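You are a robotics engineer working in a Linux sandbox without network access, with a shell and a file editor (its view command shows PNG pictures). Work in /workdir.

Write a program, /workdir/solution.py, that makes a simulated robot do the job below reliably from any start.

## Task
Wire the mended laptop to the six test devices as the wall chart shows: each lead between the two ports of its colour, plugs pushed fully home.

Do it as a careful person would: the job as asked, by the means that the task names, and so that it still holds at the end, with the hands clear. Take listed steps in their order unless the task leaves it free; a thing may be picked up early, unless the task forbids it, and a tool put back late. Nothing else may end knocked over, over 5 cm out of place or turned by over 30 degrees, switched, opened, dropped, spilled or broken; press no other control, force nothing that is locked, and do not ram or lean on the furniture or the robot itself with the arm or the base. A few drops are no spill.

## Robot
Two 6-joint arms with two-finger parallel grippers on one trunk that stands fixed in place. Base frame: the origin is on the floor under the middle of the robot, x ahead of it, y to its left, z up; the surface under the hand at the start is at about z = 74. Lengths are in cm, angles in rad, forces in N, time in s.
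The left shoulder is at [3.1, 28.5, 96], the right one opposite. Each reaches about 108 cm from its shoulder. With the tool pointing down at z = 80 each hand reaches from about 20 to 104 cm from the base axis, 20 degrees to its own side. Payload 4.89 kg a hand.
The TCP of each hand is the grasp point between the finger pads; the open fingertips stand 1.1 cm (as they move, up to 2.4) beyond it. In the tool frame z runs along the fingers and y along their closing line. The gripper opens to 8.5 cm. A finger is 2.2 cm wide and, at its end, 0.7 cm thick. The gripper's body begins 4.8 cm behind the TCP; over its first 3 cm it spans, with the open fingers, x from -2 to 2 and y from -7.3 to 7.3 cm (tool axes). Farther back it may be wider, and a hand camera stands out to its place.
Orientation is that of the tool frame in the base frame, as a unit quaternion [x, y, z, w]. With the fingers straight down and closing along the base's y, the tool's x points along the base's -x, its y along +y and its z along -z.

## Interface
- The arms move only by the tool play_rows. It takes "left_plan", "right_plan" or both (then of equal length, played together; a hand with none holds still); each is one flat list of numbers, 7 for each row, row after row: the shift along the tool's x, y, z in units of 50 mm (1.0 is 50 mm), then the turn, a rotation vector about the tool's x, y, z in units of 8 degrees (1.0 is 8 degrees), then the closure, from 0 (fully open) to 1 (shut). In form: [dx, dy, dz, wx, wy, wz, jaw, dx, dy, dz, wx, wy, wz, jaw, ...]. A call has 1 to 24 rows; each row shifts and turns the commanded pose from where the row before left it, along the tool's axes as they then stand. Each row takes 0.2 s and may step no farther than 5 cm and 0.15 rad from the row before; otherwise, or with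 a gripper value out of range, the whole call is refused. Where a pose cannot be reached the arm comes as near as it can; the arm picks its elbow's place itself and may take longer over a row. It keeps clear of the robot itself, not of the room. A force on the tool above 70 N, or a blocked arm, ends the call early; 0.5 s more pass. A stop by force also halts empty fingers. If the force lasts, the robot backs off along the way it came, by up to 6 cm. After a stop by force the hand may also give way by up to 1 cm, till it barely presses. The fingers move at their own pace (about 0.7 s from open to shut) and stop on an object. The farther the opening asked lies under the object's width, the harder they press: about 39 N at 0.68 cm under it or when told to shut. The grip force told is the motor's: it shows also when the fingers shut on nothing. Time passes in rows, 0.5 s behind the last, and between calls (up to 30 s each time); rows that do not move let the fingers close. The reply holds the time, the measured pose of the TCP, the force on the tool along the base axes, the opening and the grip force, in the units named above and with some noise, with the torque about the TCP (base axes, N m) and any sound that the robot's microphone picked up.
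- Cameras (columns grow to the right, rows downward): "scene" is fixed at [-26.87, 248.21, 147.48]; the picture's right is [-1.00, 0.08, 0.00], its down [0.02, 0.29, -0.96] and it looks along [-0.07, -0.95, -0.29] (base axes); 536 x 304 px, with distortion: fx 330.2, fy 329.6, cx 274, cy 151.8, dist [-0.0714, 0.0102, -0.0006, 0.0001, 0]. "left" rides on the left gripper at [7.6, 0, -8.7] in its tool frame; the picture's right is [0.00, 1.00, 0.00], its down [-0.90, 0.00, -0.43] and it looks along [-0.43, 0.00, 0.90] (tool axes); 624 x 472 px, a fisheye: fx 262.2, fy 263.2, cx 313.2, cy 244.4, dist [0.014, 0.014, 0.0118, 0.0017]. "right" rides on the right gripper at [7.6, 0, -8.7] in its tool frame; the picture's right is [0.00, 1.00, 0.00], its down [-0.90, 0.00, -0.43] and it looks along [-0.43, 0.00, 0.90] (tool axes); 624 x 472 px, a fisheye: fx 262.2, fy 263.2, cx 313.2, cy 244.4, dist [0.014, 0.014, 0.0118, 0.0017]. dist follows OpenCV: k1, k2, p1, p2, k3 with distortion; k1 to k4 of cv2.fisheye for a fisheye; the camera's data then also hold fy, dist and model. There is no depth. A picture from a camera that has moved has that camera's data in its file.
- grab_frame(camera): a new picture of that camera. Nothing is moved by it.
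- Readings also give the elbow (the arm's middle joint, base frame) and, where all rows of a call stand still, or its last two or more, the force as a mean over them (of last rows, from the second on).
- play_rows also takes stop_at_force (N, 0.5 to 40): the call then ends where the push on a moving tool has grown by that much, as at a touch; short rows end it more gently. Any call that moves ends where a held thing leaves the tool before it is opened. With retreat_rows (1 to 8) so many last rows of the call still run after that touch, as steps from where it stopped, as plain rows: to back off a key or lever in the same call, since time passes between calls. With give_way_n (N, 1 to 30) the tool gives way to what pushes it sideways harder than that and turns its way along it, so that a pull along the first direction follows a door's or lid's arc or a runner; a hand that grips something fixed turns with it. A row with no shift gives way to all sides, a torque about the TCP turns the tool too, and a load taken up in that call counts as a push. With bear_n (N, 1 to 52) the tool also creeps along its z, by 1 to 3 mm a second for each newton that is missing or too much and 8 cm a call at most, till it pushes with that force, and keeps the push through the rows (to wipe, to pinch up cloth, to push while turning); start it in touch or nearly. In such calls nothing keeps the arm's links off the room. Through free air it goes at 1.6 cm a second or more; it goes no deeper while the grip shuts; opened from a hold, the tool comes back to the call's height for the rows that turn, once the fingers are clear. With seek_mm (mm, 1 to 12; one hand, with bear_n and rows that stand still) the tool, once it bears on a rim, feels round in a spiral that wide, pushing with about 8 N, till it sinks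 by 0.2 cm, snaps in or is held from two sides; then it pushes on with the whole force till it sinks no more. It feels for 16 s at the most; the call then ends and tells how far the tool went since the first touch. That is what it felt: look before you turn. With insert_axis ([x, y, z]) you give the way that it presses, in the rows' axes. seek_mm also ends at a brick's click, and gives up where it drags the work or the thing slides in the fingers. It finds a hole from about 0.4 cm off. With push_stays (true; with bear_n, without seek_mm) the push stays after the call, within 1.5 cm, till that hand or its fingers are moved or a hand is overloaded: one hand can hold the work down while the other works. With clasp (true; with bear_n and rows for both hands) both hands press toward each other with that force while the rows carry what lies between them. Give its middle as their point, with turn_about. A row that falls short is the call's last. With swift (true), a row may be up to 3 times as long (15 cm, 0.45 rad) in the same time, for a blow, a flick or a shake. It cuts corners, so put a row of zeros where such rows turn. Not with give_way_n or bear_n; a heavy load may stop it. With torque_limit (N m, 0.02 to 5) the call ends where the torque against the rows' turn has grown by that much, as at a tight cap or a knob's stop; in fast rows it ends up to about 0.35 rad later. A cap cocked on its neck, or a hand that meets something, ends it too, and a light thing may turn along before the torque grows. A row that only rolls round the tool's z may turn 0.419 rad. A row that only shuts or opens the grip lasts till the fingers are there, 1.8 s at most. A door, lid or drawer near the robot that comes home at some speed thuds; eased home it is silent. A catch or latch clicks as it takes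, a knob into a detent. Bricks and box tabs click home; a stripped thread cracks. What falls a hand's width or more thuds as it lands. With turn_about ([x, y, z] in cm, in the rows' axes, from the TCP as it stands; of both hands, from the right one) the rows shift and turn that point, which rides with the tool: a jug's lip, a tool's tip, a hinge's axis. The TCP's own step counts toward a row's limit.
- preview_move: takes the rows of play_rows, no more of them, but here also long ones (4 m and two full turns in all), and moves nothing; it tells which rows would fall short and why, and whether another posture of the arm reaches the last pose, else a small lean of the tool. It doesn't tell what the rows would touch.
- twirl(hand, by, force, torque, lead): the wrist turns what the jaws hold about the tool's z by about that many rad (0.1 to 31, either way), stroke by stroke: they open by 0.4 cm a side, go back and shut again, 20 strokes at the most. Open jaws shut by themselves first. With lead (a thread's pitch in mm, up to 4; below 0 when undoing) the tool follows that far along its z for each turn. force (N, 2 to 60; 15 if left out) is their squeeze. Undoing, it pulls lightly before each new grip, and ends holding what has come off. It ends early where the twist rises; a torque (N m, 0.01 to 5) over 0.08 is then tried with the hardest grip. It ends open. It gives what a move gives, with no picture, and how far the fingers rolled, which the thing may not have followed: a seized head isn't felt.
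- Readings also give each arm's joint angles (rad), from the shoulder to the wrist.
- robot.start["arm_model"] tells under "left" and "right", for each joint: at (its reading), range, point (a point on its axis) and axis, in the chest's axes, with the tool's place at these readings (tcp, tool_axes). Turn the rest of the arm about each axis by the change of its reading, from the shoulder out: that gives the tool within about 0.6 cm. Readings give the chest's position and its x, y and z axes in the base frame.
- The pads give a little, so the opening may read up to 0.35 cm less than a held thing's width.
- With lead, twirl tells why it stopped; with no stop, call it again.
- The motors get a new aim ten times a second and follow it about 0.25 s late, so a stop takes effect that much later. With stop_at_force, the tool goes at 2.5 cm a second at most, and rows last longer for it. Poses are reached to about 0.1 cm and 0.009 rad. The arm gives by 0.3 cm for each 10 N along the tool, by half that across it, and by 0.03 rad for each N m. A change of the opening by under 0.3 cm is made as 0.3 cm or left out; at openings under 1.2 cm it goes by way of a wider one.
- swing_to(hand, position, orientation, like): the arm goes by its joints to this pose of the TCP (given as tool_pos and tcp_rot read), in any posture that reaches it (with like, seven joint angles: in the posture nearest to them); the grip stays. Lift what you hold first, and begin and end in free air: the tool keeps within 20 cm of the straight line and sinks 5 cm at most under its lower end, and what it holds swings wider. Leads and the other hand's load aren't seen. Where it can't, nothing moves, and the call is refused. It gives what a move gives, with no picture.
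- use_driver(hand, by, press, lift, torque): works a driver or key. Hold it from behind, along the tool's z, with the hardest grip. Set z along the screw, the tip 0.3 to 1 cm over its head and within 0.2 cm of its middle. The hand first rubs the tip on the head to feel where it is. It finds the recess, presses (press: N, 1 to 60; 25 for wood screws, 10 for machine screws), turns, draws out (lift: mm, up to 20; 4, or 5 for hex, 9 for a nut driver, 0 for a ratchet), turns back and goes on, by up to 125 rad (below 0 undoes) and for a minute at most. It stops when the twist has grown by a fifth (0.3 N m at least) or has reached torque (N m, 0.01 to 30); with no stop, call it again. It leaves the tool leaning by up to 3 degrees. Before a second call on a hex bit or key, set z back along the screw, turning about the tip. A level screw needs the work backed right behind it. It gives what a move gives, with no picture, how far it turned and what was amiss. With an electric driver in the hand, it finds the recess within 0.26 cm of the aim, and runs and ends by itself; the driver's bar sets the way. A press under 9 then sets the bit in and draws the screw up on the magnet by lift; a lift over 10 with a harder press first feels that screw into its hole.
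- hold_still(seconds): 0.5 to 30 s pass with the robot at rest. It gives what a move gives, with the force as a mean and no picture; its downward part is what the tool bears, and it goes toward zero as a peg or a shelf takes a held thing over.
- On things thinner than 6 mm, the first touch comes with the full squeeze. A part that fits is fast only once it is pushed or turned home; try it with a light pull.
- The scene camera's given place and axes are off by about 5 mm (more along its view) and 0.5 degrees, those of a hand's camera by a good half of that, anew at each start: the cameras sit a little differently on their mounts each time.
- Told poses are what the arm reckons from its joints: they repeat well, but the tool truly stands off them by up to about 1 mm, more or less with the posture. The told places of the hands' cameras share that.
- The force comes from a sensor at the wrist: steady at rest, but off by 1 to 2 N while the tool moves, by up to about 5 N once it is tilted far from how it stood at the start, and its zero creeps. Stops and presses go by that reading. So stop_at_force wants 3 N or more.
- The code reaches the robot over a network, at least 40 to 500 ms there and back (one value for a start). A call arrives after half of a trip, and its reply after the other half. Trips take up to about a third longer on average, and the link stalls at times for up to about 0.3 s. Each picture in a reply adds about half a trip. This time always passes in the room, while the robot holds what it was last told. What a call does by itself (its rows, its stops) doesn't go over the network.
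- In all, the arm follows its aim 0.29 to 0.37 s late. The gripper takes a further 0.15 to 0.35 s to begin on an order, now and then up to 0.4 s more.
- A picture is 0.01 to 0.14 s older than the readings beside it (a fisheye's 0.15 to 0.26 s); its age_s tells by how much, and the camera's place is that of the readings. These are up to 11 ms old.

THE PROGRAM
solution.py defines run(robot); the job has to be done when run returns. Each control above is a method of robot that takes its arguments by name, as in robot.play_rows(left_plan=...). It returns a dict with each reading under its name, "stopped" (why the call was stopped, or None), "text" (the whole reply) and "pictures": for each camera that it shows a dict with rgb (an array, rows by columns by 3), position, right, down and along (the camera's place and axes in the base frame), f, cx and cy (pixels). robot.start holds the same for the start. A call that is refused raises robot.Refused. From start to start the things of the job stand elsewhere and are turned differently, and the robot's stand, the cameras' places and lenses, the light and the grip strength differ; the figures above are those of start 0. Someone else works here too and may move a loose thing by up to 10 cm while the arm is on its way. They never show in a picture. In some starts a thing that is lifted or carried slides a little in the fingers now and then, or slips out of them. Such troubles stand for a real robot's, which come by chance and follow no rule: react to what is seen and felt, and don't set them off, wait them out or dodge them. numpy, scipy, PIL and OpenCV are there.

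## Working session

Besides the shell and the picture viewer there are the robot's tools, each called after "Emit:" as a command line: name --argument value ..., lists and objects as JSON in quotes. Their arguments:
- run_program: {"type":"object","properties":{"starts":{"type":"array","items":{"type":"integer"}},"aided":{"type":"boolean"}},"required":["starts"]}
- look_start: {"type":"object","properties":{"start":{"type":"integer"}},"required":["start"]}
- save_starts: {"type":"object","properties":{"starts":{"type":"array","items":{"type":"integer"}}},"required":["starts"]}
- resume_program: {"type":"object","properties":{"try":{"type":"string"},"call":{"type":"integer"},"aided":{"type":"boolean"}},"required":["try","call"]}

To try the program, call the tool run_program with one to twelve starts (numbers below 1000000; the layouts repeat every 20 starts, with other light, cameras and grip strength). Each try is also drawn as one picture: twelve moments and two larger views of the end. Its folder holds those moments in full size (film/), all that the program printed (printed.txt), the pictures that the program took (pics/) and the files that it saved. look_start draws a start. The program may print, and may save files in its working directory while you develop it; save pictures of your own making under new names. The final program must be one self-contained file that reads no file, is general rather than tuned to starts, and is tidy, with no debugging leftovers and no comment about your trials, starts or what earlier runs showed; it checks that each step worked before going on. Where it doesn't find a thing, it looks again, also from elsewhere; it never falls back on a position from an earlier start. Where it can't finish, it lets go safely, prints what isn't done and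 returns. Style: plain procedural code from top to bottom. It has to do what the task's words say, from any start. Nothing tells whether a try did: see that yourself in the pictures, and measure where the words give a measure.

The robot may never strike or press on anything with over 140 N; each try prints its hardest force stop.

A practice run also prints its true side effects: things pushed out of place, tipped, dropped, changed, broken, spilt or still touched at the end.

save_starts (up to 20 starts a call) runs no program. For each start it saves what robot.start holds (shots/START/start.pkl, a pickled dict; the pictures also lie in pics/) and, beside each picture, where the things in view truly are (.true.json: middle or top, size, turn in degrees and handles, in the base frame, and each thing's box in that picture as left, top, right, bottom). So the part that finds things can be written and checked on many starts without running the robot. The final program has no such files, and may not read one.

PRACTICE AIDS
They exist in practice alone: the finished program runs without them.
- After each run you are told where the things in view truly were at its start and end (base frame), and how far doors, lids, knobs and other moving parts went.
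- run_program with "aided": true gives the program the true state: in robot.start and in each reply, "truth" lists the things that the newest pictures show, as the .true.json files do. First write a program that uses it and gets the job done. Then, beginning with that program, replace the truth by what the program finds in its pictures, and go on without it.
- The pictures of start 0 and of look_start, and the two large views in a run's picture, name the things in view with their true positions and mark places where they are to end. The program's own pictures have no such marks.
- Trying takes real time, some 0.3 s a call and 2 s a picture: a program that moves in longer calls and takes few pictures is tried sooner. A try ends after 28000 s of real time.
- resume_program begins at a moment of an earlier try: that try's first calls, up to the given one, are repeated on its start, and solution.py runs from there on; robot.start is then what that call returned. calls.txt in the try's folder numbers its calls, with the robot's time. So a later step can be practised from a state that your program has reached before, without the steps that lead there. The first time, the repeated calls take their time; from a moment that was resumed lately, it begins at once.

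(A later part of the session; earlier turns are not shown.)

```bash
cd /workdir && cat src/f_job.py; ls runs/019_start62 runs/019_start70
```

```text
# -------------------------------------------------------------------- survey

def park(arm, rack):
    position, frame = pose(arm)
    move(arm, ([*position[:2], max(position[2], 94.0)], frame),
         (rack_point(rack, [-26.0, 36.0 * arm["side"], 24.0]), tool_frame(0, 0)))


def survey_rack(arms):
    """Calibrate both cameras and find the rack; or None."""
    for x, y, z, lean in ((52, 24, 98, 45), (46, 20, 100, 48), (56, 28, 97, 40), (42, 26, 104, 42)):
        move_both(arms, [([x, y * arm["side"], z], tool_frame(0, lean)) for arm in arms])
        pictures = [snapshot(arm) for arm in arms]
        for arm, picture in zip(arms, pictures):
            if arm["mount"] is None:
                arm["mount"] = fit_mount(picture)
        if all(arm["mount"] is not None for arm in arms):
            rack = find_rack([make_view(picture, arm["mount"]) for arm, picture in zip(arms, pictures)])
            if rack:
                return rack
    return None


def measure_ports(arm, rack):
    """Place the ports on this hand's side as this hand sees them from close by."""
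    for slots, middle in ((LAPTOP_SLOTS, 4.0), (DEVICE_SLOTS, 30.2)):
        middle *= arm["side"]
        near = [port for port in rack["ports"] if port["slot"] in slots and abs(port["slot"] - middle) < 15]
        for back, aside, lean in ((4.5, 0, 32), (5.5, 1.5, 36), (4.5, -1.5, 30), (6.5, 0, 40)):
            goal, frame = rack_point(rack, [-back, middle + aside, 8.5]), tool_frame(rack["heading"], lean)
            move(arm, (goal + [-3, 0, 8], frame), (goal, frame), rest=2)
            fitted = fit_ports(look(arm), rack, near)
            move(arm, (goal + [-3, 0, 8], frame))
            if fitted:
                for port in near:
                    if port["colour"] in arm["colours"]:
                        port["place"] = rack_point(fitted, [0, port["slot"], PORT_HEIGHT])
                break


def lead_ports(rack, colour):
    """The lead's port on its device and on the laptop."""
    return sorted((port for port in rack["ports"] if port["colour"] == colour), key=lambda port: -abs(port["slot"]))


def hover(arm, rack, depth, aside, height, lean):
    """Take a picture with the camera above a place before the rack, as near to it as the hand has room."""
    frame = tool_frame(rack["heading"], lean)
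    camera = rack_point(rack, [min(depth, -8.0), np.clip(aside, -WORK_HALF_LENGTH, WORK_HALF_LENGTH), height])
    position, held_frame = pose(arm)
    move(arm, ([*position[:2], max(position[2], 88.0)], held_frame), (camera - frame @ CAMERA_AT, frame), rest=1)
    return look(arm)


def find_ends(arm, rack, colours, attempt):
    """The loose plugs of these leads, outermost first, as seen from as many places as it takes."""
    loose = {colour: sum(not port["filled"] for port in lead_ports(rack, colour)) for colour in colours}
    ends = {colour: [] for colour in colours}
    views = ((-9, 22), (-9, 4), (-9, 38), (-25, 32), (-25, 8), (-9, -12), (-25, -12))
    for depth, aside in views[attempt % 3:] + views[:attempt % 3]:
        scan = scan_bench(hover(arm, rack, depth, aside * arm["side"], 34, -8), rack)
        for colour in colours:
            plugs = sorted(ends[colour] + find_plugs(scan, colour), key=lambda plug: -plug["trust"])
            ends[colour] = [plug for i, plug in enumerate(plugs) if all(
                np.linalg.norm(plug["place"] - other["place"]) > 1.4 for other in plugs[:i])][:loose[colour]]
        if all(sum(plug["trust"] > 0.6 for plug in ends[colour]) == loose[colour] for colour in colours):
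            break
    return {colour: sorted(plugs, key=lambda plug: -outward(arm, rack, plug)) for colour, plugs in ends.items()}


def outward(arm, rack, plug):
    """How far the plug lies from the rack's middle toward this hand's end."""
    return arm["side"] * bench_to_rack(rack, plug["place"])[1]


def look_closely(arm, rack, guess, height):
    """The plug as seen from right above it; or None if it is no longer there."""
    scan = scan_bench(hover(arm, rack, *bench_to_rack(rack, guess["place"]) - [2.0, 0.0], height, -8), rack)
    plug = min(find_plugs(scan, guess["colour"]), default=None,
               key=lambda plug: np.linalg.norm(plug["place"] - guess["place"]))
    if plug is None or np.linalg.norm(plug["place"] - guess["place"]) > 3.0:
        return None
    return dict(plug, cable=trace_cable(plug), overview=guess.get("overview", guess["scan"]))


# ------------------------------------------------------------------ handling

def come_down(arm, grip):
    """Bring the fingers down round a thing until they touch. How high over the bench that is.

    They enter shut and open at the grip's top height, which sweeps hanging cables aside.
    """
    entry, goal = (pose_on_bench(grip[key], grip["heading"], grip["lean"])[0] for key in ("entry", "place"))
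    frame, top = tool_frame(grip["heading"], grip["lean"]), grip["top"] * UP
    start = entry + 6.0 * frame[:, 2] / frame[2, 2]
    set_gap(arm, 0)
    move(arm, ([*start[:2], pose(arm)[0][2]], frame), (start, frame), rest=1)
    move(arm, (entry + top, frame), (goal + top, frame), step=0.5, stop_at_force=5)
    set_gap(arm, grip["gap"])
    play([(arm, still_rows(arm, 1))])
    if move(arm, (goal + 0.6 * UP, frame), step=0.4, stop_at_force=5):
        move(arm, (goal - 0.4 * UP, frame), step=0.1, stop_at_force=3.5)
    return pose(arm)[0][2] - goal[2] + TOUCH_GIVE


def shut(arm):
    set_gap(arm, 0)
    play([(arm, still_rows(arm, 2))])
    return finger_gap(arm)


def holds(arm, colour):
    return abs(finger_gap(arm) - BODY[colour][1]) < 0.2


def ease(arm):
    """Give way to a cable that pulls the hand sideways."""
    for _ in range(4):
        pull = tool_force(arm) * [1, 1, 0]
        if np.linalg.norm(pull) < 2.5:
            return
        nudge(arm, 1.5 * pull / np.linalg.norm(pull), rows=3, rest=2, stop_at_force=5)


def let_go(arm, play_each_side):
    """Open and rise clear, gently, as a taut cable may cling to the fingers."""
    set_gap(arm, finger_gap(arm) + 2 * play_each_side)
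    play([(arm, still_rows(arm, 2))])
    for _ in range(6):
        position, frame = pose(arm)
        if move(arm, (position + (88.5 - position[2]) * frame[:, 2] / frame[2, 2], frame), step=1.0, stop_at_force=4):
            return
        ease(arm)


def pull_free(arm, rack, plug, attempt):
    """Pinch the plug's cable and trail the plug to a bare spot. False if there is nowhere to pinch."""
    plug = look_closely(arm, rack, plug, 31.0)
    plans = plan_pulls(rack, plug) if plug else []
    if not plans:
        return False
    plan = plans[min(2 * attempt, len(plans) - 1)]
    come_down(arm, plan)
    if shut(arm) > 0.1:
        position, frame = pose(arm)
        turned = tool_frame(np.clip(plan["heading"] + plan["swing"], -WRIST_RANGE, WRIST_RANGE), 0)
        move(arm, (position + 0.6 * UP, frame), (position + [*plan["shift"], 0.6], turned), step=1.0, stop_at_force=6)
        ease(arm)
    let_go(arm, WIDE_PLAY)
    return True


def grip_plug(arm, plug, grip):
    """Grip a plug where it lies. The plug in the tool frame; or None if the grip is no good for seating it."""
    colour = plug["colour"]
    landing = come_down(arm, grip)
    if landing < 0.25:
        shut(arm)
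        if holds(arm, colour):
            position, frame = pose(arm)
            rest = ([*plug["place"], BENCH_Z + landing + BODY[colour][2] / 2] - position) @ frame * [1, 0, 1]
            return held_plug(colour, rest) if grip["square"] else None
    if landing < 0.75:      # a cable may lie beside it: shut the fingers over that
        set_gap(arm, grip["gap"])
        play([(arm, still_rows(arm, 1))])
        nudge(arm, max(CABLE + 0.1 - landing, 0.1) * UP, rest=1)
        shut(arm)
    return None


def pose_at_port(rack, port, held, distance):
    """The tool's pose with the held plug level and its tip this far before the port."""
    frame = tool_frame(rack["heading"], LEAN + held["pitch"])
    return port["place"] - distance * heading_axes(rack["heading"])[0] - frame @ held["tip"], frame


def tip_offset(arm, rack, port, held):
    """Where the held plug's tip is from the port's mouth, along the rack's axes."""
    position, frame = pose(arm)
    return (position + frame @ held["tip"] - port["place"]) @ turn("z", rack["heading"])


def way_up(arm, rack):
    """Poses that draw the held plug back from under any cable and lift it over the hanging ones."""
    position, frame = pose(arm)
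    x, y, z = rack_local(rack, position)
    return [(point, frame) for point in rack_point(rack, [[x - 2, y, z + 0.8], [min(x - 2, -10), y, CARRY_HEIGHT]])]


def carry(arm, rack, port, held):
    """Bring the held plug before its port. True if nothing caught and it is still held."""
    staging, level = pose_at_port(rack, port, held, 7.0)
    return move(arm, *way_up(arm, rack), (staging + 1.4 * UP, level), pose_at_port(rack, port, held, 1.8),
                step=2.0, stop_at_force=8) and holds(arm, held["colour"])


def line_up(arm, rack, port, held, lift):
    """Bring the tip close before the port in small steps, each making up for the last one's error."""
    for distance in (1.2, 0.8, 0.45):
        nudge(arm, turn("z", rack["heading"]) @ ([-distance, 0, lift] - tip_offset(arm, rack, port, held)), rest=1)


def press(arm, rack, travel, force):
    """Push toward the rack until the force is met, then take the load off."""
    ahead, resting = heading_axes(rack["heading"])[0], tool_force(arm)
    travel += force / STIFFNESS + 0.3
    nudge(arm, travel * ahead, rows=min(24, math.ceil(travel / 0.1)), stop_at_force=force)
    load = (resting - tool_force(arm)) @ ahead
    if load > 4.0:
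        nudge(arm, -load / STIFFNESS * ahead)


def push_home(arm, rack, port, held):
    """Push the lined-up plug in, and on with more force as long as it goes deeper. True if it snapped home."""
    snaps, needed = arm["state"]["snaps"], 0.25
    for force in (22, 32, 34, 34, 34):
        press(arm, rack, TIP[port["colour"]][0] - tip_offset(arm, rack, port, held)[0], force)
        if arm["state"]["snaps"] > snaps:
            press(arm, rack, 0.0, 16)
            return True
        depth = tip_offset(arm, rack, port, held)[0]
        if not needed < depth < TIP[port["colour"]][0] + 0.3:
            break
        needed = depth + 0.04
    return False


def seat_plug(arm, rack, port, held):
    """Seat the plug that is held before its port, trying a little higher and lower if it jams. True if it is home."""
    ahead = heading_axes(rack["heading"])[0]
    at_rest = held
    for by_sight, lift in ((True, 0.0), (True, 0.0), (False, 0.0), (True, 0.15), (True, -0.15)):
        line_up(arm, rack, port, held, lift)
        seen = see_held(look(arm, on_tool=True), held) if by_sight else at_rest
        if seen is None or not clears_rack(rack, *pose_at_port(rack, port, seen, -TIP[port["colour"]][0]), 0.15):
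            return False
        if abs(seen["pitch"] - held["pitch"]) > 3.0 or abs(seen["up"] - held["up"]) > 0.08:
            held = seen
            move(arm, pose_at_port(rack, port, held, 1.8), step=0.7)
            line_up(arm, rack, port, held, lift)
        if push_home(arm, rack, port, held):
            return True
        depth = tip_offset(arm, rack, port, held)[0]
        nudge(arm, -(depth + 1.8) * ahead, rows=5)
        if not holds(arm, port["colour"]):
            return False
        if depth < 0.25:    # it met the face, which tells how far ahead of the fingers it is
            rest = held["rest"] + [0.05 - depth, 0, 0] @ tool_frame(0, LEAN)
            held = held_plug(held["colour"], rest, 0.0, held["up"], held["pitch"])
    return False


def put_down(arm, rack, grip, spot):
    """Lay the held plug on a spot, or as near to it as its cable lets it go, pointing at the rack."""
    heading = np.clip(rack["heading"] + grip["reverse"], -WRIST_RANGE, WRIST_RANGE)
    goal, frame = pose_on_bench(spot, heading, grip["lean"])
    ease(arm)
    move(arm, *way_up(arm, rack), ([*goal[:2], BENCH_Z + CARRY_HEIGHT], frame), step=2.0, stop_at_force=6)
    ease(arm)
    position, frame = pose(arm)
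    move(arm, ([*position[:2], goal[2] + 0.1], frame), step=0.4, stop_at_force=4)


def take_plug(arm, rack, plug, grip, port, lane):
    """Seat the plug in its port or, where a lane is given, lay it there. False if it couldn't be gripped."""
    held = grip_plug(arm, plug, grip)
    gripped = arm["jaw"] == 1 and 2 * CABLE < finger_gap(arm) < BODY[plug["colour"]][1] + 0.2
    if held is not None and lane is None:
        port["filled"] = carry(arm, rack, port, held) and seat_plug(arm, rack, port, held)
    if gripped and not port["filled"] and finger_gap(arm) > CABLE / 2:
        aside, keep = (bench_to_rack(rack, plug["place"])[1], 0.3) if lane is None else (lane, 2.0)
        put_down(arm, rack, grip, bare_spot(rack, plug, aside, keep))
    let_go(arm, PLAY if port["filled"] else WIDE_PLAY)
    return gripped


def press_again(arm, rack, port, standoff):
    """Feel whether a plug is in the port, and push it home."""
    colour = port["colour"]
    _, width, height = BODY[colour]
    goal, frame = pose_on_bench(port["place"][:2], rack["heading"], LEAN)
    goal = goal - (GRIP_BACK + standoff) * heading_axes(rack["heading"])[0]
    goal[2] += port["place"][2] - height / 2 - BENCH_Z
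    clear = goal - 3.0 * frame[:, 2]
    set_gap(arm, width + 2 * PLAY)
    move(arm, (clear + 5.0 * UP, frame), (clear, frame), rest=1)
    if move(arm, (goal, frame), step=0.5, stop_at_force=5):
        port["filled"] = shut(arm) > width - 0.2
        if holds(arm, colour):
            press(arm, rack, standoff, 26)
    let_go(arm, PLAY)


# ------------------------------------------------------------------- the job

def in_the_way(arm, rack, port, ends):
    """The leads whose laptop end could get under a cable or against the rack as this port is wired, outermost first."""
    found = []
    for colour, plugs in ends.items():
        device, laptop = lead_ports(rack, colour)
        if not plugs or laptop["filled"]:
            continue
        short = abs(device["slot"]) - outward(arm, rack, plugs[-1])
        if colour == port["colour"]:
            exposed = port is device and len(plugs) == 2 and short < 3.0
        else:
            exposed = short > LANE + 2.7 or bench_to_rack(rack, plugs[-1]["place"])[0] > 3.5 - WAITING
        if exposed:
            found.append(colour)
    return found


def wire_port(arm, rack, port):
    """Seat the port's plug, after laying the ends that are in the way beside their device's cable."""
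    colours = arm["colours"][:arm["colours"].index(port["colour"]) + 1]
    tries = dict.fromkeys(colours, 0)
    missed = None
    while tries[port["colour"]] < MOST_TRIES and port["place"] is not None and not port["filled"]:
        open_leads = [colour for colour in colours if not all(end["filled"] for end in lead_ports(rack, colour))]
        ends = find_ends(arm, rack, open_leads, tries[port["colour"]])
        first = next((colour for colour in in_the_way(arm, rack, port, ends) if tries[colour] < 4), None)
        colour = first or port["colour"]
        device, laptop = lead_ports(rack, colour)
        target, lane = (laptop, device["slot"] - LANE * arm["side"]) if first else (port, None)
        tries[colour] += 1
        plug = look_closely(arm, rack, ends[colour][0 if target is device else -1], 24.0) if ends[colour] else None
        if plug is None:
            continue
        grip = plan_grip(rack, plug)
        if (grip is None or missed == colour) and pull_free(arm, rack, plug, (tries[colour] - 1) // 2):
            missed = None
        elif grip is not None:
            missed = None if take_plug(arm, rack, plug, grip, target, lane) else colour


def standoffs(arm, rack, ports):
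    """How far the plug of each of some neighbouring ports stands off; None where none shows from either side."""
    middle = np.mean([port["slot"] for port in ports])
    found = [None] * len(ports)
    for aside in (0.0, 3.0, -3.0):
        view = hover(arm, rack, -12.0, middle + aside, 25.0, 8)
        found = [old if old is not None and old < HOME else plug_standoff(view, rack, port)
                 for old, port in zip(found, ports)]
        if all(standoff is not None and standoff < HOME for standoff in found):
            break
    return found


def inspect_side(arm, rack):
    """Press this hand's plugs once more, as cables may have worked them loose, and note which are home."""
    for slots in (DEVICE_SLOTS, LAPTOP_SLOTS):
        ports = [port for port in rack["ports"]
                 if port["colour"] in arm["colours"] and port["slot"] in slots and port["place"] is not None]
        if not ports:
            continue
        for port, standoff in zip(ports, standoffs(arm, rack, ports)):
            if port["filled"] or standoff is not None:
                press_again(arm, rack, port, max(standoff or 0.0, 0.0))
        for port, standoff in zip(ports, standoffs(arm, rack, ports)):
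            port["home"] = port["filled"] and (standoff is None or standoff < HOME)
    park(arm, rack)


def run(robot):
    state = {"robot": robot, "reading": robot.start, "snaps": 0}
    arms = [{"name": name, "side": side, "state": state, "jaw": 0.0, "mount": None} for name, side in SIDES.items()]
    rack = survey_rack(arms)
    if rack is None:
        print("Not done: the rack of devices was not found, so no lead is wired.")
        return
    for arm in arms:
        devices = [port for port in rack["ports"] if port["slot"] in DEVICE_SLOTS and port["slot"] * arm["side"] > 0]
        arm["colours"] = [port["colour"] for port in sorted(devices, key=lambda port: -abs(port["slot"]))]
        park(arm, rack)
    for arm in arms:
        measure_ports(arm, rack)
        park(arm, rack)

    # Device ends from the outermost lead in, laptop ends from the innermost out: each cable is laid over the last.
    for _ in range(3):
        for steps in (((0, 0), (1, 0), (2, 0), (2, 1)), ((1, 1), (0, 1))):
            for arm in arms:
                for rank, end in steps:
                    wire_port(arm, rack, lead_ports(rack, arm["colours"][rank])[end])
                park(arm, rack)
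        for arm in arms:
            inspect_side(arm, rack)
        if all(port["home"] for port in rack["ports"]):
            return
    for port in rack["ports"]:
        if not port["home"]:
            where = "the laptop" if port["slot"] in LAPTOP_SLOTS else "its device"
            print(f"Not done: the {port['colour']} lead is not home in {where}.")
runs/019_start62:
calls.txt
film
film.png
log.txt
pics
printed.txt
rec.pkl
solution.py

runs/019_start70:
calls.txt
film
film.png
log.txt
pics
printed.txt
rec.pkl
solution.py
```

View /workdir/runs/019_start62/film.png

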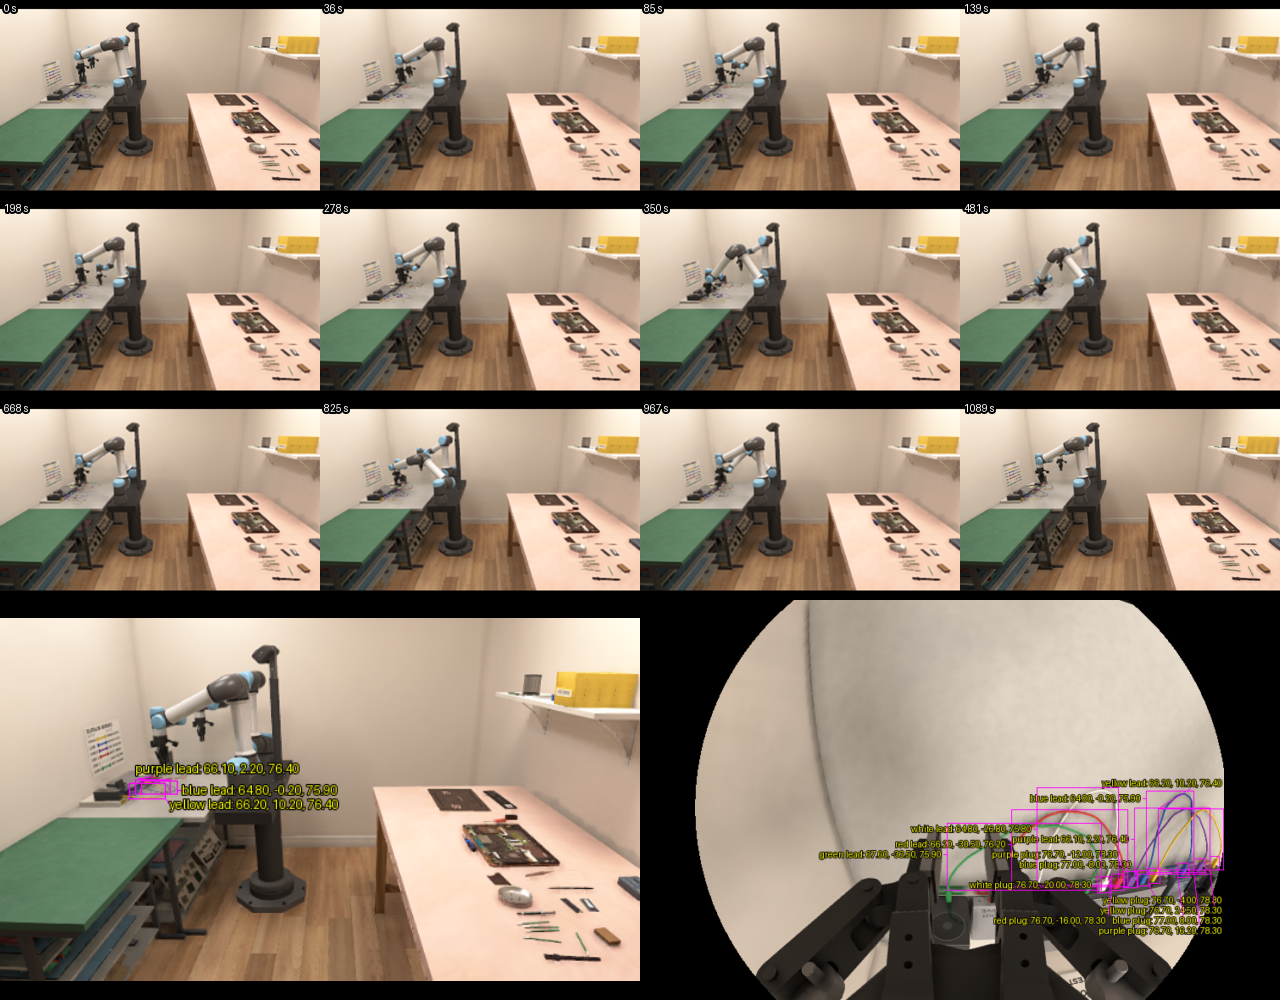

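```bash
cd /workdir && for s in 60 61 62 63 64 67 69 70 74 75 76 77; do echo -n "$s snaps: "; grep -c snap runs/019_start$s/log.txt; cat runs/019_start$s/printed.txt | tail -3; done; sed -n 1,400p runs/019_start70/log.txt | awk 'NR>0' | grep -n -A45 "#29[0-9]" | head -120
```

```text
60 snaps: 12
61 snaps: 12
62 snaps: 12
63 snaps: 12
64 snaps: 12
67 snaps: 12
69 snaps: 12
70 snaps: 12
74 snaps: 12
75 snaps: 12
76 snaps: 12
77 snaps: 12
```

```bash
cd /workdir && cat dev/log.py | head -120; grep -n "" runs/019_start70/log.txt | tail -130 | cut -c1-220 | head -90
```

```text
# ---- development logging
import pickle, time as _time
_LOG = open('log.txt', 'w')
_REC = []
_RACK = []
np.set_printoptions(precision=2, suppress=True, linewidth=200)
def _say(*a):
    print(*a, file=_LOG, flush=True)
_CAP = 1700
class _Late(BaseException): pass
class _Spy:
    def __init__(s, robot):
        s.robot, s.start, s.Refused, s.n = robot, robot.start, robot.Refused, 0
    def __getattr__(s, name):
        def call(**kw):
            s.n += 1
            r = getattr(s.robot, name)(**kw)
            if name == 'grab_frame':
                _say(f'  #{s.n} pic {kw["camera"]}')
                if r.get('truth'): _REC.append(('truth', s.n, r['truth']))
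            elif name != 'preview_move':
                if r['t'] > _CAP: raise _Late()
                h = 'left' if 'left_plan' in kw else kw.get('hand', 'right')
                lim = {k: v for k, v in kw.items() if 'plan' not in k and k != 'insert_axis'}
                _say(f'  #{s.n} t={r["t"]:.1f} {h[0]} n={len(kw.get(h + "_plan", [])) // 7} {lim or ""} p={np.array(r[h + "_tool_pos"])} F={np.array(r[h + "_ft_force"])} T={np.array(r[h + "_torque"])} gap={r[h + "_finger_gap"]} {(r["stopped"] or "").replace("the force on the tool changed by as much as was asked","FORCE").split("; the commanded")[0]}')
                if 'heard' in r['text']:
                    _say('     HEARD', [l for l in r['text'].split('\n') if 'heard' in l], repr(r.get('heard')))
            return r
        return call
def _short(v):
        if 'maps' in v: return 'scan'
        if 'rgb' in v: return 'view'
        if 'ports' in v: return f'rack({v["origin"]},{v["heading"]:.2f})'
        if 'jaw' in v: return v['name']
        if 'slot' in v: return f'port({v["colour"]},{v["slot"]},{v["place"]},{v["filled"]})'
        if 'pitch' in v: return f'held({v["colour"]},tip={v["tip"]},up={v["up"]:.2f},pitch={v["pitch"]:.1f})'
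        if 'trust' in v: return f'plug({v["colour"]},{v["place"]},{v["heading"]:.0f},trust={v["trust"]:.2f},rack={bench_to_rack(_RACK[0], v["place"])})'
        return '{' + ', '.join(f'{k}: {_short(x)}' for k, x in v.items()) + '}'
    if isinstance(v, (list, tuple)): return '[' + ', '.join(_short(x) for x in v) + ']'
    if isinstance(v, float): return f'{v:.2f}'
    return str(v)
def _trace(name):
    f = globals()[name]
    def g(*a, **k):
        if name in _ENTER: _say('>', name, _short([x for x in a if not (isinstance(x, dict) and ('ports' in x or 'maps' in x))]))
        r = f(*a, **k)
        if name == 'survey_rack': _RACK.append(r)
        _say('<', name, _short(r[:3] if name == 'plan_pulls' else r))
        return r
    globals()[name] = g
_ENTER = ('grip_plug', 'seat_plug', 'pull_free', 'put_down', 'press_again', 'wire_port', 'inspect_side', 'take_plug', 'let_go')
for _n in 'survey_rack fit_ports find_ends in_the_way look_closely plan_grip plan_pulls come_down grip_plug carry push_home pull_free put_down take_plug see_held seat_plug press_again wire_port inspect_side standoffs bare_spot let_go'.split():
    if _n in globals(): _trace(_n)
_press, _push = press, push_home
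def push_home(arm, rack, port, held):
    global _AT
    _AT = (port, held)
    _say('   start', tip_offset(arm, rack, port, held))
    return _push(arm, rack, port, held)
def press(arm, rack, travel, force):
    before = pose(arm)[0]
    _press(arm, rack, travel, force)
    if force == 26:
        _say('   repress moved', pose(arm)[0] - before, 'standoff', round(travel, 2))
        return
    o = tip_offset(arm, rack, *_AT)
    _say('   pressed', force, 'short', round(TIP[_AT[0]['colour']][0] - o[0], 2), o[1:], arm['state']['snaps'])
_run = run
def run(robot):
    try:
        _run(_Spy(robot))
    except _Late:
        print('dev time cap'); _say('! time cap')
    finally:
        pickle.dump(_REC, open('rec.pkl', 'wb'))
816:  #417 t=1040.8 r n=2  p=[ 75.86 -25.97  80.38] F=[ 0.6 -0.4 -1.1] T=[0.04 0.05 0.03] gap=2.6 
817:  #418 t=1045.0 r n=9 {'stop_at_force': 4} p=[ 74.18 -25.93  88.39] F=[ 0.5 -0.6 -2. ] T=[0.08 0.   0.03] gap=2.6 
818:< let_go None
819:< press_again None
820:  #419 t=1046.8 r n=4  p=[ 74.77 -34.26  91.53] F=[ 0.8 -0.1 -1.6] T=[0.01 0.09 0.02] gap=2.6 
821:  #420 pic right
822:< standoffs [-0.02, 0.07, -0.01]
823:  #421 t=1049.8 r n=8  p=[74.7  -9.99 91.41] F=[ 0.5 -1.2 -1.3] T=[0.15 0.03 0.05] gap=2.6 
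824:  #422 pic right
825:< standoffs [-0.14, -0.10, -0.04]
826:> press_again [right, port(red,-2.0,[78.05 -5.92 78.32],True), 0.00]
827:  #423 t=1052.2 r n=5  p=[75.23 -5.93 83.31] F=[ 0.9 -1.1 -1.1] T=[0.15 0.09 0.04] gap=2.6 
828:  #424 t=1054.3 r n=6 {'stop_at_force': 5} p=[75.81 -5.91 80.49] F=[ 0.7 -1.  -1. ] T=[0.13 0.06 0.06] gap=2.6 
829:  #425 t=1056.0 r n=2  p=[75.8  -5.95 80.48] F=[-0.2 -3.  -1. ] T=[0.05 0.04 0.  ] gap=1.72 
830:  #426 t=1059.2 r n=12 {'stop_at_force': 26} p=[75.83 -5.95 80.52] F=[-2.3 -2.8 -0.9] T=[0.06 0.13 0.  ] gap=1.68 stopped in row 12 (right hand): FORCE
831:   repress moved [0.03 0.   0.04] standoff 0.0
832:> let_go [right, 0.45]
833:  #427 t=1061.3 r n=2  p=[75.83 -5.95 80.52] F=[ 0.8 -0.7 -0.8] T=[0.1  0.08 0.05] gap=2.6 
834:  #428 t=1065.5 r n=9 {'stop_at_force': 4} p=[74.18 -5.99 88.35] F=[ 1.  -1.2 -2. ] T=[0.17 0.08 0.05] gap=2.6 
835:< let_go None
836:< press_again None
837:> press_again [right, port(green,-10.0,[ 78.05 -13.92  78.32],True), 0.00]
838:  #429 t=1067.5 r n=5  p=[ 75.25 -13.83  83.36] F=[ 1.3 -1.  -0.9] T=[0.14 0.15 0.05] gap=1.88 
839:  #430 t=1069.6 r n=6 {'stop_at_force': 5} p=[ 75.84 -13.98  80.4 ] F=[ 0.8 -0.9 -0.6] T=[0.11 0.09 0.06] gap=1.88 
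840:  #431 t=1071.3 r n=2  p=[ 75.83 -13.98  80.41] F=[ 0.4 -0.7  0. ] T=[0.09 0.07 0.03] gap=1.0 
841:  #432 t=1074.3 r n=12 {'stop_at_force': 26} p=[ 75.86 -13.97  80.44] F=[-3.5 -2.2 -0.2] T=[0.16 0.1  0.04] gap=1.0 stopped in row 11 (right hand): FORCE
842:   repress moved [0.03 0.01 0.03] standoff 0.0
843:> let_go [right, 0.45]
844:  #433 t=1075.9 r n=2  p=[ 75.95 -13.95  80.44] F=[ 0.2 -0.9 -0.8] T=[0.11 0.01 0.05] gap=1.88 
845:  #434 t=1080.1 r n=9 {'stop_at_force': 4} p=[ 74.18 -13.92  88.5 ] F=[ 0.4 -1.3 -1.7] T=[0.17 0.01 0.05] gap=1.88 
846:< let_go None
847:< press_again None
848:> press_again [right, port(white,-6.0,[78.05 -9.92 78.32],True), 0.00]
849:  #435 t=1081.8 r n=4  p=[75.21 -9.97 83.36] F=[ 0.8 -0.9 -1.1] T=[0.13 0.07 0.06] gap=2.6 
850:  #436 t=1084.2 r n=7 {'stop_at_force': 5} p=[75.74 -9.88 80.43] F=[ 1.  -1.  -1.2] T=[0.13 0.1  0.05] gap=2.6 
851:  #437 t=1086.1 r n=2  p=[75.75 -9.96 80.44] F=[ 1.  -3.5 -1. ] T=[ 0.07 -0.02 -0.03] gap=1.72 
852:  #438 t=1089.2 r n=12 {'stop_at_force': 26} p=[75.87 -9.97 80.48] F=[-4.3 -3.5  1. ] T=[0.09 0.09 0.04] gap=1.68 stopped in row 12 (right hand): FORCE
853:  #439 t=1090.3 r n=1  p=[75.83 -9.96 80.44] F=[ 3.  -3.9 -0.2] T=[ 0.12 -0.01  0.06] gap=1.68 
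854:   repress moved [0.08 0.   0.  ] standoff 0.0
855:> let_go [right, 0.45]
856:  #440 t=1092.1 r n=2  p=[75.72 -9.87 80.43] F=[ 0.6 -1.  -1.4] T=[0.14 0.04 0.05] gap=2.6 
857:  #441 t=1096.4 r n=9 {'stop_at_force': 4} p=[74.04 -9.91 88.46] F=[ 0.2 -0.6 -2.5] T=[ 0.06 -0.04  0.02] gap=2.6 
858:< let_go None
859:< press_again None
860:  #442 t=1097.9 r n=3  p=[ 74.74 -10.    91.55] F=[ 0.2 -0.9 -1.9] T=[ 0.12 -0.02  0.02] gap=2.6 
861:  #443 pic right
862:< standoffs [-0.09, -0.01, -0.07]
863:  #444 t=1101.3 r n=10  p=[ 52.06 -40.04  98.16] F=[ 0.1 -0.3 -1.8] T=[0.03 0.01 0.01] gap=2.6 
864:< inspect_side None
865:> inspect_side [left]
866:  #445 t=1103.8 l n=8  p=[74.78 26.26 91.46] F=[-0.4  0.4  1. ] T=[-0.08 -0.03 -0.01] gap=2.0 
867:  #446 pic left
868:< standoffs [0.10, -0.03, -0.07]
869:> press_again [left, port(yellow,38.5,[78.13 34.55 78.22],True), 0.10]
870:  #447 t=1106.2 l n=5  p=[75.12 34.55 83.22] F=[-0.4  0.5  1.1] T=[-0.09  0.    0.01] gap=2.0 
871:  #448 t=1108.5 l n=7 {'stop_at_force': 5} p=[75.77 34.55 80.22] F=[-0.5  0.5  1.5] T=[-0.08  0.    0.  ] gap=2.0 
872:  #449 t=1110.3 l n=2  p=[75.76 34.5  80.23] F=[-0.9 -1.3  1.2] T=[-0.07  0.01 -0.03] gap=1.12 
873:  #450 t=1113.5 l n=13 {'stop_at_force': 26} p=[75.86 34.49 80.27] F=[-3.8 -1.   0.7] T=[-0.06  0.18  0.  ] gap=1.08 stopped in row 12 (left hand): FORCE
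874:   repress moved [ 0.1  -0.01  0.04] standoff 0.1
875:> let_go [left, 0.45]
876:  #451 t=1115.2 l n=2  p=[75.93 34.48 80.26] F=[-0.9  0.2  1. ] T=[-0.04 -0.06  0.01] gap=2.0 
877:  #452 t=1119.6 l n=9 {'stop_at_force': 4} p=[74.15 34.52 88.47] F=[ 0.  -0.3  0.3] T=[0.02 0.04 0.01] gap=2.0 
878:< let_go None
879:< press_again None
880:> press_again [left, port(purple,30.2,[78.12 26.25 78.22],True), 0.00]
881:  #453 t=1121.5 l n=5  p=[75.27 26.22 83.27] F=[-0.2 -0.4  0.9] T=[0.04 0.02 0.02] gap=3.0 
882:  #454 t=1123.8 l n=7 {'stop_at_force': 5} p=[75.87 26.31 80.28] F=[-0.5  0.3  1. ] T=[-0.05 -0.02  0.02] gap=3.0 
883:  #455 t=1125.5 l n=2  p=[75.87 26.21 80.3 ] F=[-0.6 -2.4  0.8] T=[-0.13  0.   -0.06] gap=2.12 
884:  #456 t=1128.5 l n=12 {'stop_at_force': 26} p=[75.91 26.2  80.32] F=[-3.5 -0.3  3.6] T=[-0.07  0.08 -0.02] gap=2.08 stopped in row 11 (left hand): FORCE
885:   repress moved [ 0.04 -0.01  0.02] standoff 0.0
886:> let_go [left, 0.45]
887:  #457 t=1130.7 l n=2  p=[75.9  26.2  80.31] F=[-0.2 -0.3  0.6] T=[0.02 0.02 0.02] gap=3.0 
888:  #458 t=1135.0 l n=9 {'stop_at_force': 4} p=[74.23 26.23 88.41] F=[-0.1 -0.4  1. ] T=[0.03 0.05 0.02] gap=3.0 
889:< let_go None
890:< press_again None
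891:> press_again [left, port(blue,22.0,[78.11 18.05 78.22],True), 0.00]
892:  #459 t=1136.9 l n=5  p=[75.21 18.1  83.15] F=[-0.4  0.2  0.9] T=[-0.04  0.    0.  ] gap=2.4 
893:  #460 t=1139.2 l n=7 {'stop_at_force': 5} p=[75.88 18.01 80.14] F=[-0.5  0.4  0.8] T=[-0.08 -0.02  0.02] gap=2.4 
894:  #461 t=1140.9 l n=2  p=[75.87 18.02 80.14] F=[-0.6  0.9  0.9] T=[-0.08 -0.01  0.03] gap=1.48 
895:  #462 t=1143.9 l n=12 {'stop_at_force': 26} p=[75.91 18.02 80.17] F=[-4.   0.9  3.2] T=[-0.09  0.02  0.  ] gap=1.48 stopped in row 11 (left hand): FORCE
896:   repress moved [0.04 0.   0.03] standoff 0.0
897:> let_go [left, 0.45]
898:  #463 t=1146.0 l n=2  p=[75.91 18.01 80.17] F=[-0.3  0.3  0.8] T=[-0.06  0.02  0.01] gap=2.4 
899:  #464 t=1150.4 l n=9 {'stop_at_force': 4} p=[74.19 18.06 88.41] F=[-0.1  0.1  0.9] T=[-0.03  0.03  0.  ] gap=2.4 
900:< let_go None
901:< press_again None
902:  #465 t=1152.1 l n=4  p=[74.73 26.22 91.45] F=[-0.3 -0.5  1. ] T=[ 0.05 -0.01  0.02] gap=2.4 
903:  #466 pic left
904:< standoffs [0.00, -0.06, -0.11]
905:  #467 t=1155.1 l n=8  p=[74.74  1.96 91.53] F=[0.2 0.4 1.3] T=[-0.07  0.07 -0.02] gap=2.4 
```

```bash
cd /workdir && awk '/#28[0-9] /{f=1} f{print} /#356 /{exit}' runs/019_start70/log.txt | cut -c1-230 | head -170
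```

```text
  #280 t=670.1 r n=24 {'stop_at_force': 22} p=[75.91 -5.97 80.43] F=[-2.1 -1.5 -1.2] T=[ 0.12 -0.09  0.02] gap=1.68 stopped in row 23 (right hand): FORCE
     HEARD ['heard: snap'] 'snap'
   pressed 22 short -0.12 [-0.06  0.01] 9
  #281 t=672.2 r n=8 {'stop_at_force': 16} p=[75.91 -5.97 80.43] F=[-1.5 -0.7 -1.7] T=[ 0.08 -0.15  0.02] gap=1.68 stopped in row 6 (right hand): FORCE
   pressed 16 short -0.12 [-0.06  0.01] 9
< push_home True
< seat_plug True
> let_go [right, 0.45]
  #282 t=673.9 r n=2  p=[75.9  -5.97 80.43] F=[-0.3 -0.9 -0.8] T=[ 0.13 -0.06  0.04] gap=2.6 
  #283 t=678.2 r n=9 {'stop_at_force': 4} p=[74.21 -6.07 88.49] F=[-0.2 -0.8 -1.4] T=[ 0.12 -0.07  0.02] gap=2.6 
< let_go None
< take_plug True
< wire_port None
> wire_port [right, port(green,-10.0,[ 78.05 -13.92  78.32],False)]
  #284 t=680.5 r n=7  p=[ 75.33 -26.04  98.35] F=[ 0.   0.  -1.1] T=[-0.03 -0.01 -0.02] gap=2.6 
  #285 pic right
< find_ends {green: [plug(green,[ 66.84 -36.62],19,trust=0.78,rack=[-11.16 -32.62])]}
< in_the_way []
  #286 t=683.2 r n=6  p=[ 71.13 -36.61  88.36] F=[-0.2  0.1 -0.9] T=[-0.04 -0.04 -0.01] gap=2.6 
  #287 pic right
< look_closely plug(green,[ 66.91 -36.55],19,trust=0.84,rack=[-11.09 -32.55])
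< plan_grip {place: [ 66.53 -36.68], heading: 19.20, lean: 12.00, reverse: 0.00, entry: [ 66.53 -36.68], top: 1.25, gap: 1.90, square: True}
> take_plug [right, plug(green,[ 66.91 -36.55],19,trust=0.84,rack=[-11.09 -32.55]), {place: [ 66.53 -36.68], heading: 19.20, lean: 12.00, reverse: 0.00, entry: [ 66.53 -36.68], top: 1.25, gap: 1.90, square: True}, port(green,-10.0
> grip_plug [right, plug(green,[ 66.91 -36.55],19,trust=0.84,rack=[-11.09 -32.55]), {place: [ 66.53 -36.68], heading: 19.20, lean: 12.00, reverse: 0.00, entry: [ 66.53 -36.68], top: 1.25, gap: 1.90, square: True}]
  #288 t=686.2 r n=7  p=[ 64.85 -37.32  82.56] F=[ 0.4 -0.6 -0.7] T=[0.09 0.06 0.03] gap=0.0 
  #289 t=689.4 r n=11 {'stop_at_force': 5} p=[ 66.12 -36.89  77.86] F=[ 0.2 -0.8 -0.5] T=[0.13 0.03 0.04] gap=0.0 
  #290 t=690.9 r n=1  p=[ 66.12 -36.89  77.86] F=[ 0.  -0.7 -0.6] T=[ 0.09 -0.01  0.04] gap=1.88 
  #291 t=692.2 r n=2 {'stop_at_force': 5} p=[ 66.07 -36.83  77.13] F=[ 0.3 -0.5 -0.4] T=[0.06 0.02 0.03] gap=1.88 
  #292 t=694.8 r n=10 {'stop_at_force': 3.5} p=[ 66.02 -36.8   76.58] F=[ 0.  -0.6  0.1] T=[0.09 0.03 0.03] gap=1.88 stopped in row 9 (right hand): FORCE
< come_down 0.04
  #293 t=696.6 r n=2  p=[ 66.01 -36.8   76.6 ] F=[ 0.3 -0.4 -0.2] T=[0.08 0.03 0.03] gap=1.0 
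< grip_plug held(green,tip=[-3.16  0.    2.78],up=0.00,pitch=0.0)
  #294 t=711.5 r n=20 {'stop_at_force': 8} p=[ 72.71 -13.98  80.31] F=[-0.4 -0.9 -1.5] T=[ 0.11 -0.09  0.05] gap=1.0 
< carry True
> seat_plug [right, port(green,-10.0,[ 78.05 -13.92  78.32],False), held(green,tip=[-3.16  0.    2.78],up=0.00,pitch=0.0)]
  #295 t=712.9 r n=2  p=[ 73.22 -13.91  80.41] F=[-0.7 -0.7 -1.6] T=[ 0.08 -0.11  0.04] gap=1.0 
  #296 t=714.2 r n=2  p=[ 73.52 -13.87  80.41] F=[-0.2 -0.8 -1.5] T=[ 0.08 -0.07  0.03] gap=1.0 
  #297 t=715.5 r n=2  p=[ 73.93 -13.91  80.33] F=[ 0.  -0.7 -1.1] T=[0.07 0.   0.04] gap=1.0 
  #298 pic right
< see_held held(green,tip=[-3.05  0.    2.01],up=-0.69,pitch=-20.3)
  #299 t=717.5 r n=3  p=[ 73.54 -13.92  80.76] F=[-0.2 -0.1 -1.7] T=[-0.02 -0.03 -0.02] gap=1.0 
  #300 t=718.8 r n=2  p=[ 74.17 -13.93  80.75] F=[-0.2 -0.3 -1.7] T=[ 0.   -0.02 -0.03] gap=1.0 
  #301 t=720.2 r n=2  p=[ 74.51 -14.    80.73] F=[-0.5 -0.1 -2.1] T=[-0.03 -0.06  0.  ] gap=1.0 
  #302 t=721.5 r n=2  p=[ 74.95 -13.93  80.77] F=[-0.6 -0.5 -1.3] T=[ 0.02 -0.09 -0.01] gap=1.0 
   start [-0.38  0.    0.02]
  #303 t=725.1 r n=24 {'stop_at_force': 22} p=[ 75.42 -13.85  80.84] F=[-3.7 -0.5 -0.3] T=[-0.08  0.13 -0.02] gap=1.0 stopped in row 14 (right hand): FORCE
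   pressed 22 short 1.34 [0.08 0.05] 9
< push_home False
  #304 t=727.0 r n=5  p=[ 73.66 -13.93  80.76] F=[ 0.3  0.3 -1.1] T=[-0.08  0.03  0.  ] gap=1.0 
  #305 t=728.4 r n=2  p=[ 73.99 -13.84  80.79] F=[-0.1  0.  -1.6] T=[-0.04 -0.01 -0.01] gap=1.0 
  #306 t=729.7 r n=2  p=[ 74.44 -14.01  80.79] F=[ 0.  -0.2 -0.7] T=[-0.01 -0.02 -0.01] gap=1.0 
  #307 t=731.0 r n=2  p=[ 74.78 -13.95  80.76] F=[-0.3 -0.2 -1.1] T=[-0.02 -0.05 -0.01] gap=1.0 
  #308 pic right
< see_held held(green,tip=[-3.07  0.    1.12],up=-0.34,pitch=-28.3)
< seat_plug False
< bare_spot [ 65.   -39.05]
> put_down [right, {place: [ 66.53 -36.68], heading: 19.20, lean: 12.00, reverse: 0.00, entry: [ 66.53 -36.68], top: 1.25, gap: 1.90, square: True}, [ 65.   -39.05]]
  #309 t=745.4 r n=18 {'stop_at_force': 6} p=[ 64.49 -39.02  81.92] F=[-0.1 -0.3 -1.3] T=[ 0.03 -0.03  0.01] gap=1.0 
  #310 t=749.1 r n=14 {'stop_at_force': 4} p=[ 64.47 -39.06  76.63] F=[-0.4 -0.6  0. ] T=[ 0.12 -0.03  0.06] gap=1.0 
< put_down None
> let_go [right, 1.70]
  #311 t=751.0 r n=2  p=[ 64.47 -39.06  76.63] F=[ 0.  -1.1 -0.8] T=[ 0.16 -0.02  0.07] gap=4.4 
  #312 t=756.7 r n=13 {'stop_at_force': 4} p=[ 61.94 -39.01  88.43] F=[ 0.3 -1.1 -1.6] T=[0.15 0.   0.03] gap=4.4 
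< let_go None
< take_plug True
  #313 t=759.8 r n=10  p=[75.37 -8.08 98.44] F=[-0.1 -0.8 -1.7] T=[ 0.08  0.   -0.02] gap=4.4 
  #314 pic right
  #315 t=763.2 r n=10  p=[ 75.51 -41.98  98.38] F=[ 0.   0.4 -1. ] T=[-0.08  0.   -0.01] gap=4.4 
  #316 pic right
< find_ends {green: [plug(green,[ 65.88 -38.2 ],6,trust=0.82,rack=[-12.12 -34.2 ])]}
< in_the_way []
  #317 t=765.8 r n=5  p=[ 70.19 -38.17  88.31] F=[ 0.  -0.3 -1.1] T=[ 0.01  0.01 -0.01] gap=4.4 
  #318 pic right
< look_closely plug(green,[ 65.95 -38.14],6,trust=0.85,rack=[-12.05 -34.14])
< plan_grip {place: [ 65.56 -38.18], heading: 6.30, lean: 12.00, reverse: 0.00, entry: [ 65.56 -38.18], top: 1.25, gap: 1.90, square: True}
> take_plug [right, plug(green,[ 65.95 -38.14],6,trust=0.85,rack=[-12.05 -34.14]), {place: [ 65.56 -38.18], heading: 6.30, lean: 12.00, reverse: 0.00, entry: [ 65.56 -38.18], top: 1.25, gap: 1.90, square: True}, port(green,-10.0,[
> grip_plug [right, plug(green,[ 65.95 -38.14],6,trust=0.85,rack=[-12.05 -34.14]), {place: [ 65.56 -38.18], heading: 6.30, lean: 12.00, reverse: 0.00, entry: [ 65.56 -38.18], top: 1.25, gap: 1.90, square: True}]
  #319 t=768.5 r n=6  p=[ 63.76 -38.35  82.69] F=[ 0.5 -1.3 -0.8] T=[0.17 0.06 0.05] gap=0.0 
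  #320 t=771.9 r n=12 {'stop_at_force': 5} p=[ 65.03 -38.17  77.79] F=[-0.3 -0.7 -1.1] T=[ 0.11 -0.07  0.03] gap=0.0 
  #321 t=773.4 r n=1  p=[ 65.03 -38.18  77.8 ] F=[-0.2 -0.3 -1. ] T=[ 0.05 -0.05  0.02] gap=1.88 
  #322 t=774.7 r n=2 {'stop_at_force': 5} p=[ 65.07 -38.28  77.21] F=[ 0.8 -0.1 -0.5] T=[0.01 0.09 0.03] gap=1.88 
  #323 t=777.2 r n=11 {'stop_at_force': 3.5} p=[ 65.07 -38.3   76.58] F=[ 0.1 -0.6  0.2] T=[0.07 0.01 0.02] gap=1.88 stopped in row 8 (right hand): FORCE
< come_down 0.04
  #324 t=778.9 r n=2  p=[ 65.07 -38.3   76.59] F=[-0.2 -0.9 -0.1] T=[ 0.1  -0.05  0.03] gap=1.0 
< grip_plug held(green,tip=[-3.14  0.    2.76],up=0.00,pitch=0.0)
  #325 t=794.5 r n=21 {'stop_at_force': 8} p=[ 72.62 -13.9   80.26] F=[-0.2 -0.9 -2. ] T=[ 0.08 -0.08  0.05] gap=1.0 
< carry True
> seat_plug [right, port(green,-10.0,[ 78.05 -13.92  78.32],False), held(green,tip=[-3.14  0.    2.76],up=0.00,pitch=0.0)]
  #326 t=795.9 r n=2  p=[ 73.25 -13.91  80.36] F=[ 0.  -0.9 -1.7] T=[ 0.11 -0.03  0.05] gap=1.0 
  #327 t=797.2 r n=2  p=[ 73.61 -13.93  80.39] F=[-0.1 -1.  -1.3] T=[ 0.1  -0.04  0.03] gap=1.0 
  #328 t=798.5 r n=2  p=[ 73.96 -13.91  80.37] F=[ 0.  -1.8 -1.5] T=[ 0.23 -0.03  0.06] gap=1.0 
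  #329 pic right
< see_held held(green,tip=[-3.01  0.    1.94],up=-0.75,pitch=-21.8)
< seat_plug False
< bare_spot [ 65.   -38.14]
> put_down [right, {place: [ 65.56 -38.18], heading: 6.30, lean: 12.00, reverse: 0.00, entry: [ 65.56 -38.18], top: 1.25, gap: 1.90, square: True}, [ 65.   -38.14]]
  #330 t=812.1 r n=18 {'stop_at_force': 6} p=[ 64.57 -38.03  81.77] F=[-0.1 -0.2 -1.4] T=[ 0.03 -0.05  0.02] gap=1.0 
  #331 t=815.7 r n=13 {'stop_at_force': 4} p=[ 64.55 -38.01  76.71] F=[ 0.4 -1.4 -1.2] T=[0.19 0.04 0.05] gap=1.0 
< put_down None
> let_go [right, 1.70]
  #332 t=817.4 r n=2  p=[ 64.55 -38.01  76.71] F=[ 0.4 -1.1 -1.1] T=[0.15 0.04 0.05] gap=4.4 
  #333 t=823.1 r n=13 {'stop_at_force': 4} p=[ 62.04 -38.07  88.53] F=[ 0.2 -0.9 -1.8] T=[0.11 0.   0.02] gap=4.4 
< let_go None
< take_plug True
  #334 t=825.3 r n=6  p=[ 75.35 -42.05  98.36] F=[ 0.  -0.6 -1.4] T=[ 0.05  0.01 -0.02] gap=4.4 
  #335 pic right
< find_ends {green: [plug(green,[ 65.54 -37.87],1,trust=0.82,rack=[-12.46 -33.87])]}
< in_the_way []
  #336 t=827.8 r n=5  p=[ 69.84 -37.86  88.39] F=[ 0.6 -0.6 -0.8] T=[ 0.06  0.08 -0.01] gap=4.4 
  #337 pic right
< look_closely plug(green,[ 65.57 -37.85],0,trust=0.84,rack=[-12.43 -33.85])
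< plan_grip {place: [ 65.17 -37.85], heading: 0.00, lean: 12.00, reverse: 0.00, entry: [ 65.17 -37.85], top: 1.25, gap: 1.90, square: True}
> take_plug [right, plug(green,[ 65.57 -37.85],0,trust=0.84,rack=[-12.43 -33.85]), {place: [ 65.17 -37.85], heading: 0.00, lean: 12.00, reverse: 0.00, entry: [ 65.17 -37.85], top: 1.25, gap: 1.90, square: True}, port(green,-10.0,[
> grip_plug [right, plug(green,[ 65.57 -37.85],0,trust=0.84,rack=[-12.43 -33.85]), {place: [ 65.17 -37.85], heading: 0.00, lean: 12.00, reverse: 0.00, entry: [ 65.17 -37.85], top: 1.25, gap: 1.90, square: True}]
  #338 t=830.8 r n=6  p=[ 63.41 -37.91  82.59] F=[ 0.7 -1.1 -1.2] T=[0.14 0.06 0.05] gap=0.0 
  #339 t=833.9 r n=11 {'stop_at_force': 5} p=[ 64.63 -37.79  77.85] F=[-0.1 -1.  -1. ] T=[ 0.13 -0.02  0.05] gap=0.0 
  #340 t=835.5 r n=1  p=[ 64.63 -37.8   77.86] F=[ 0.  -1.1 -1.2] T=[ 0.14 -0.02  0.06] gap=1.88 
  #341 t=837.0 r n=2 {'stop_at_force': 5} p=[ 64.75 -37.87  77.18] F=[ 0.7 -0.3 -0.7] T=[0.03 0.07 0.04] gap=1.88 
  #342 t=839.5 r n=10 {'stop_at_force': 3.5} p=[ 64.59 -37.85  76.57] F=[ 0.4  0.2 -0.8] T=[0.   0.   0.03] gap=1.88 stopped in row 9 (right hand): FORCE
< come_down 0.03
  #343 t=841.4 r n=2  p=[ 64.59 -37.86  76.58] F=[ 0.9 -0.7 -0.9] T=[0.08 0.09 0.05] gap=1.0 
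< grip_plug held(green,tip=[-3.23  0.    2.78],up=0.00,pitch=0.0)
  #344 t=856.9 r n=21 {'stop_at_force': 8} p=[ 72.61 -13.95  80.39] F=[-0.1 -0.6 -1.2] T=[ 0.07 -0.04  0.03] gap=1.0 
< carry True
> seat_plug [right, port(green,-10.0,[ 78.05 -13.92  78.32],False), held(green,tip=[-3.23  0.    2.78],up=0.00,pitch=0.0)]
  #345 t=858.2 r n=2  p=[ 73.12 -13.9   80.34] F=[ 0.2 -1.  -1.9] T=[ 0.12 -0.01  0.05] gap=1.0 
  #346 t=859.5 r n=2  p=[ 73.53 -13.95  80.35] F=[-0.1 -1.1 -1.9] T=[ 0.13 -0.06  0.05] gap=1.0 
  #347 t=860.9 r n=2  p=[ 73.81 -13.91  80.34] F=[ 0.1 -1.2 -1.6] T=[ 0.15 -0.02  0.07] gap=1.0 
  #348 pic right
< see_held held(green,tip=[-3.24  0.    2.83],up=-0.01,pitch=1.6)
   start [-0.5   0.02 -0.  ]
  #349 t=866.7 r n=24 {'stop_at_force': 22} p=[ 75.76 -13.98  80.36] F=[-0.6 -0.3  0.7] T=[ 0.06 -0.06  0.03] gap=1.0 stopped in row 23 (right hand): FORCE
     HEARD ['heard: snap'] 'snap'
   pressed 22 short -0.03 [-0.07 -0.02] 10
  #350 t=868.8 r n=8 {'stop_at_force': 16} p=[ 75.76 -13.98  80.37] F=[-1.5 -1.4  1.3] T=[ 0.13 -0.1   0.07] gap=1.0 stopped in row 7 (right hand): FORCE
   pressed 16 short -0.03 [-0.07 -0.01] 10
< push_home True
< seat_plug True
> let_go [right, 0.45]
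  #351 t=870.5 r n=2  p=[ 75.85 -13.95  80.28] F=[ 0.5 -0.6 -1.4] T=[0.08 0.03 0.05] gap=1.88 
  #352 t=874.8 r n=9 {'stop_at_force': 4} p=[ 74.02 -13.94  88.46] F=[ 0.7 -1.1 -1.8] T=[0.16 0.05 0.04] gap=1.88 
< let_go None
< take_plug True
< wire_port None
  #353 t=877.9 r n=10  p=[ 51.91 -40.    97.89] F=[ 0.7 -0.6 -1.4] T=[0.07 0.09 0.  ] gap=1.88 
> wire_port [left, port(purple,2.0,[78.14 -1.9  78.22],False)]
  #354 t=880.6 l n=9  p=[75.36 18.08 98.32] F=[-0.4 -0.3  0.8] T=[ 0.05 -0.08 -0.02] gap=2.4 
  #355 pic left
< find_ends {yellow: [plug(yellow,[64.87 28.92],-27,trust=0.79,rack=[-13.13  32.92])], purple: [plug(purple,[65.32 19.89],-21,trust=0.78,rack=[-12.68  23.89])]}
< in_the_way []
  #356 t=883.4 l n=5  p=[69.74 19.81 88.36] F=[ 0.1 -0.6  1.3] T=[ 0.07 -0.02 -0.01] gap=2.4 
```

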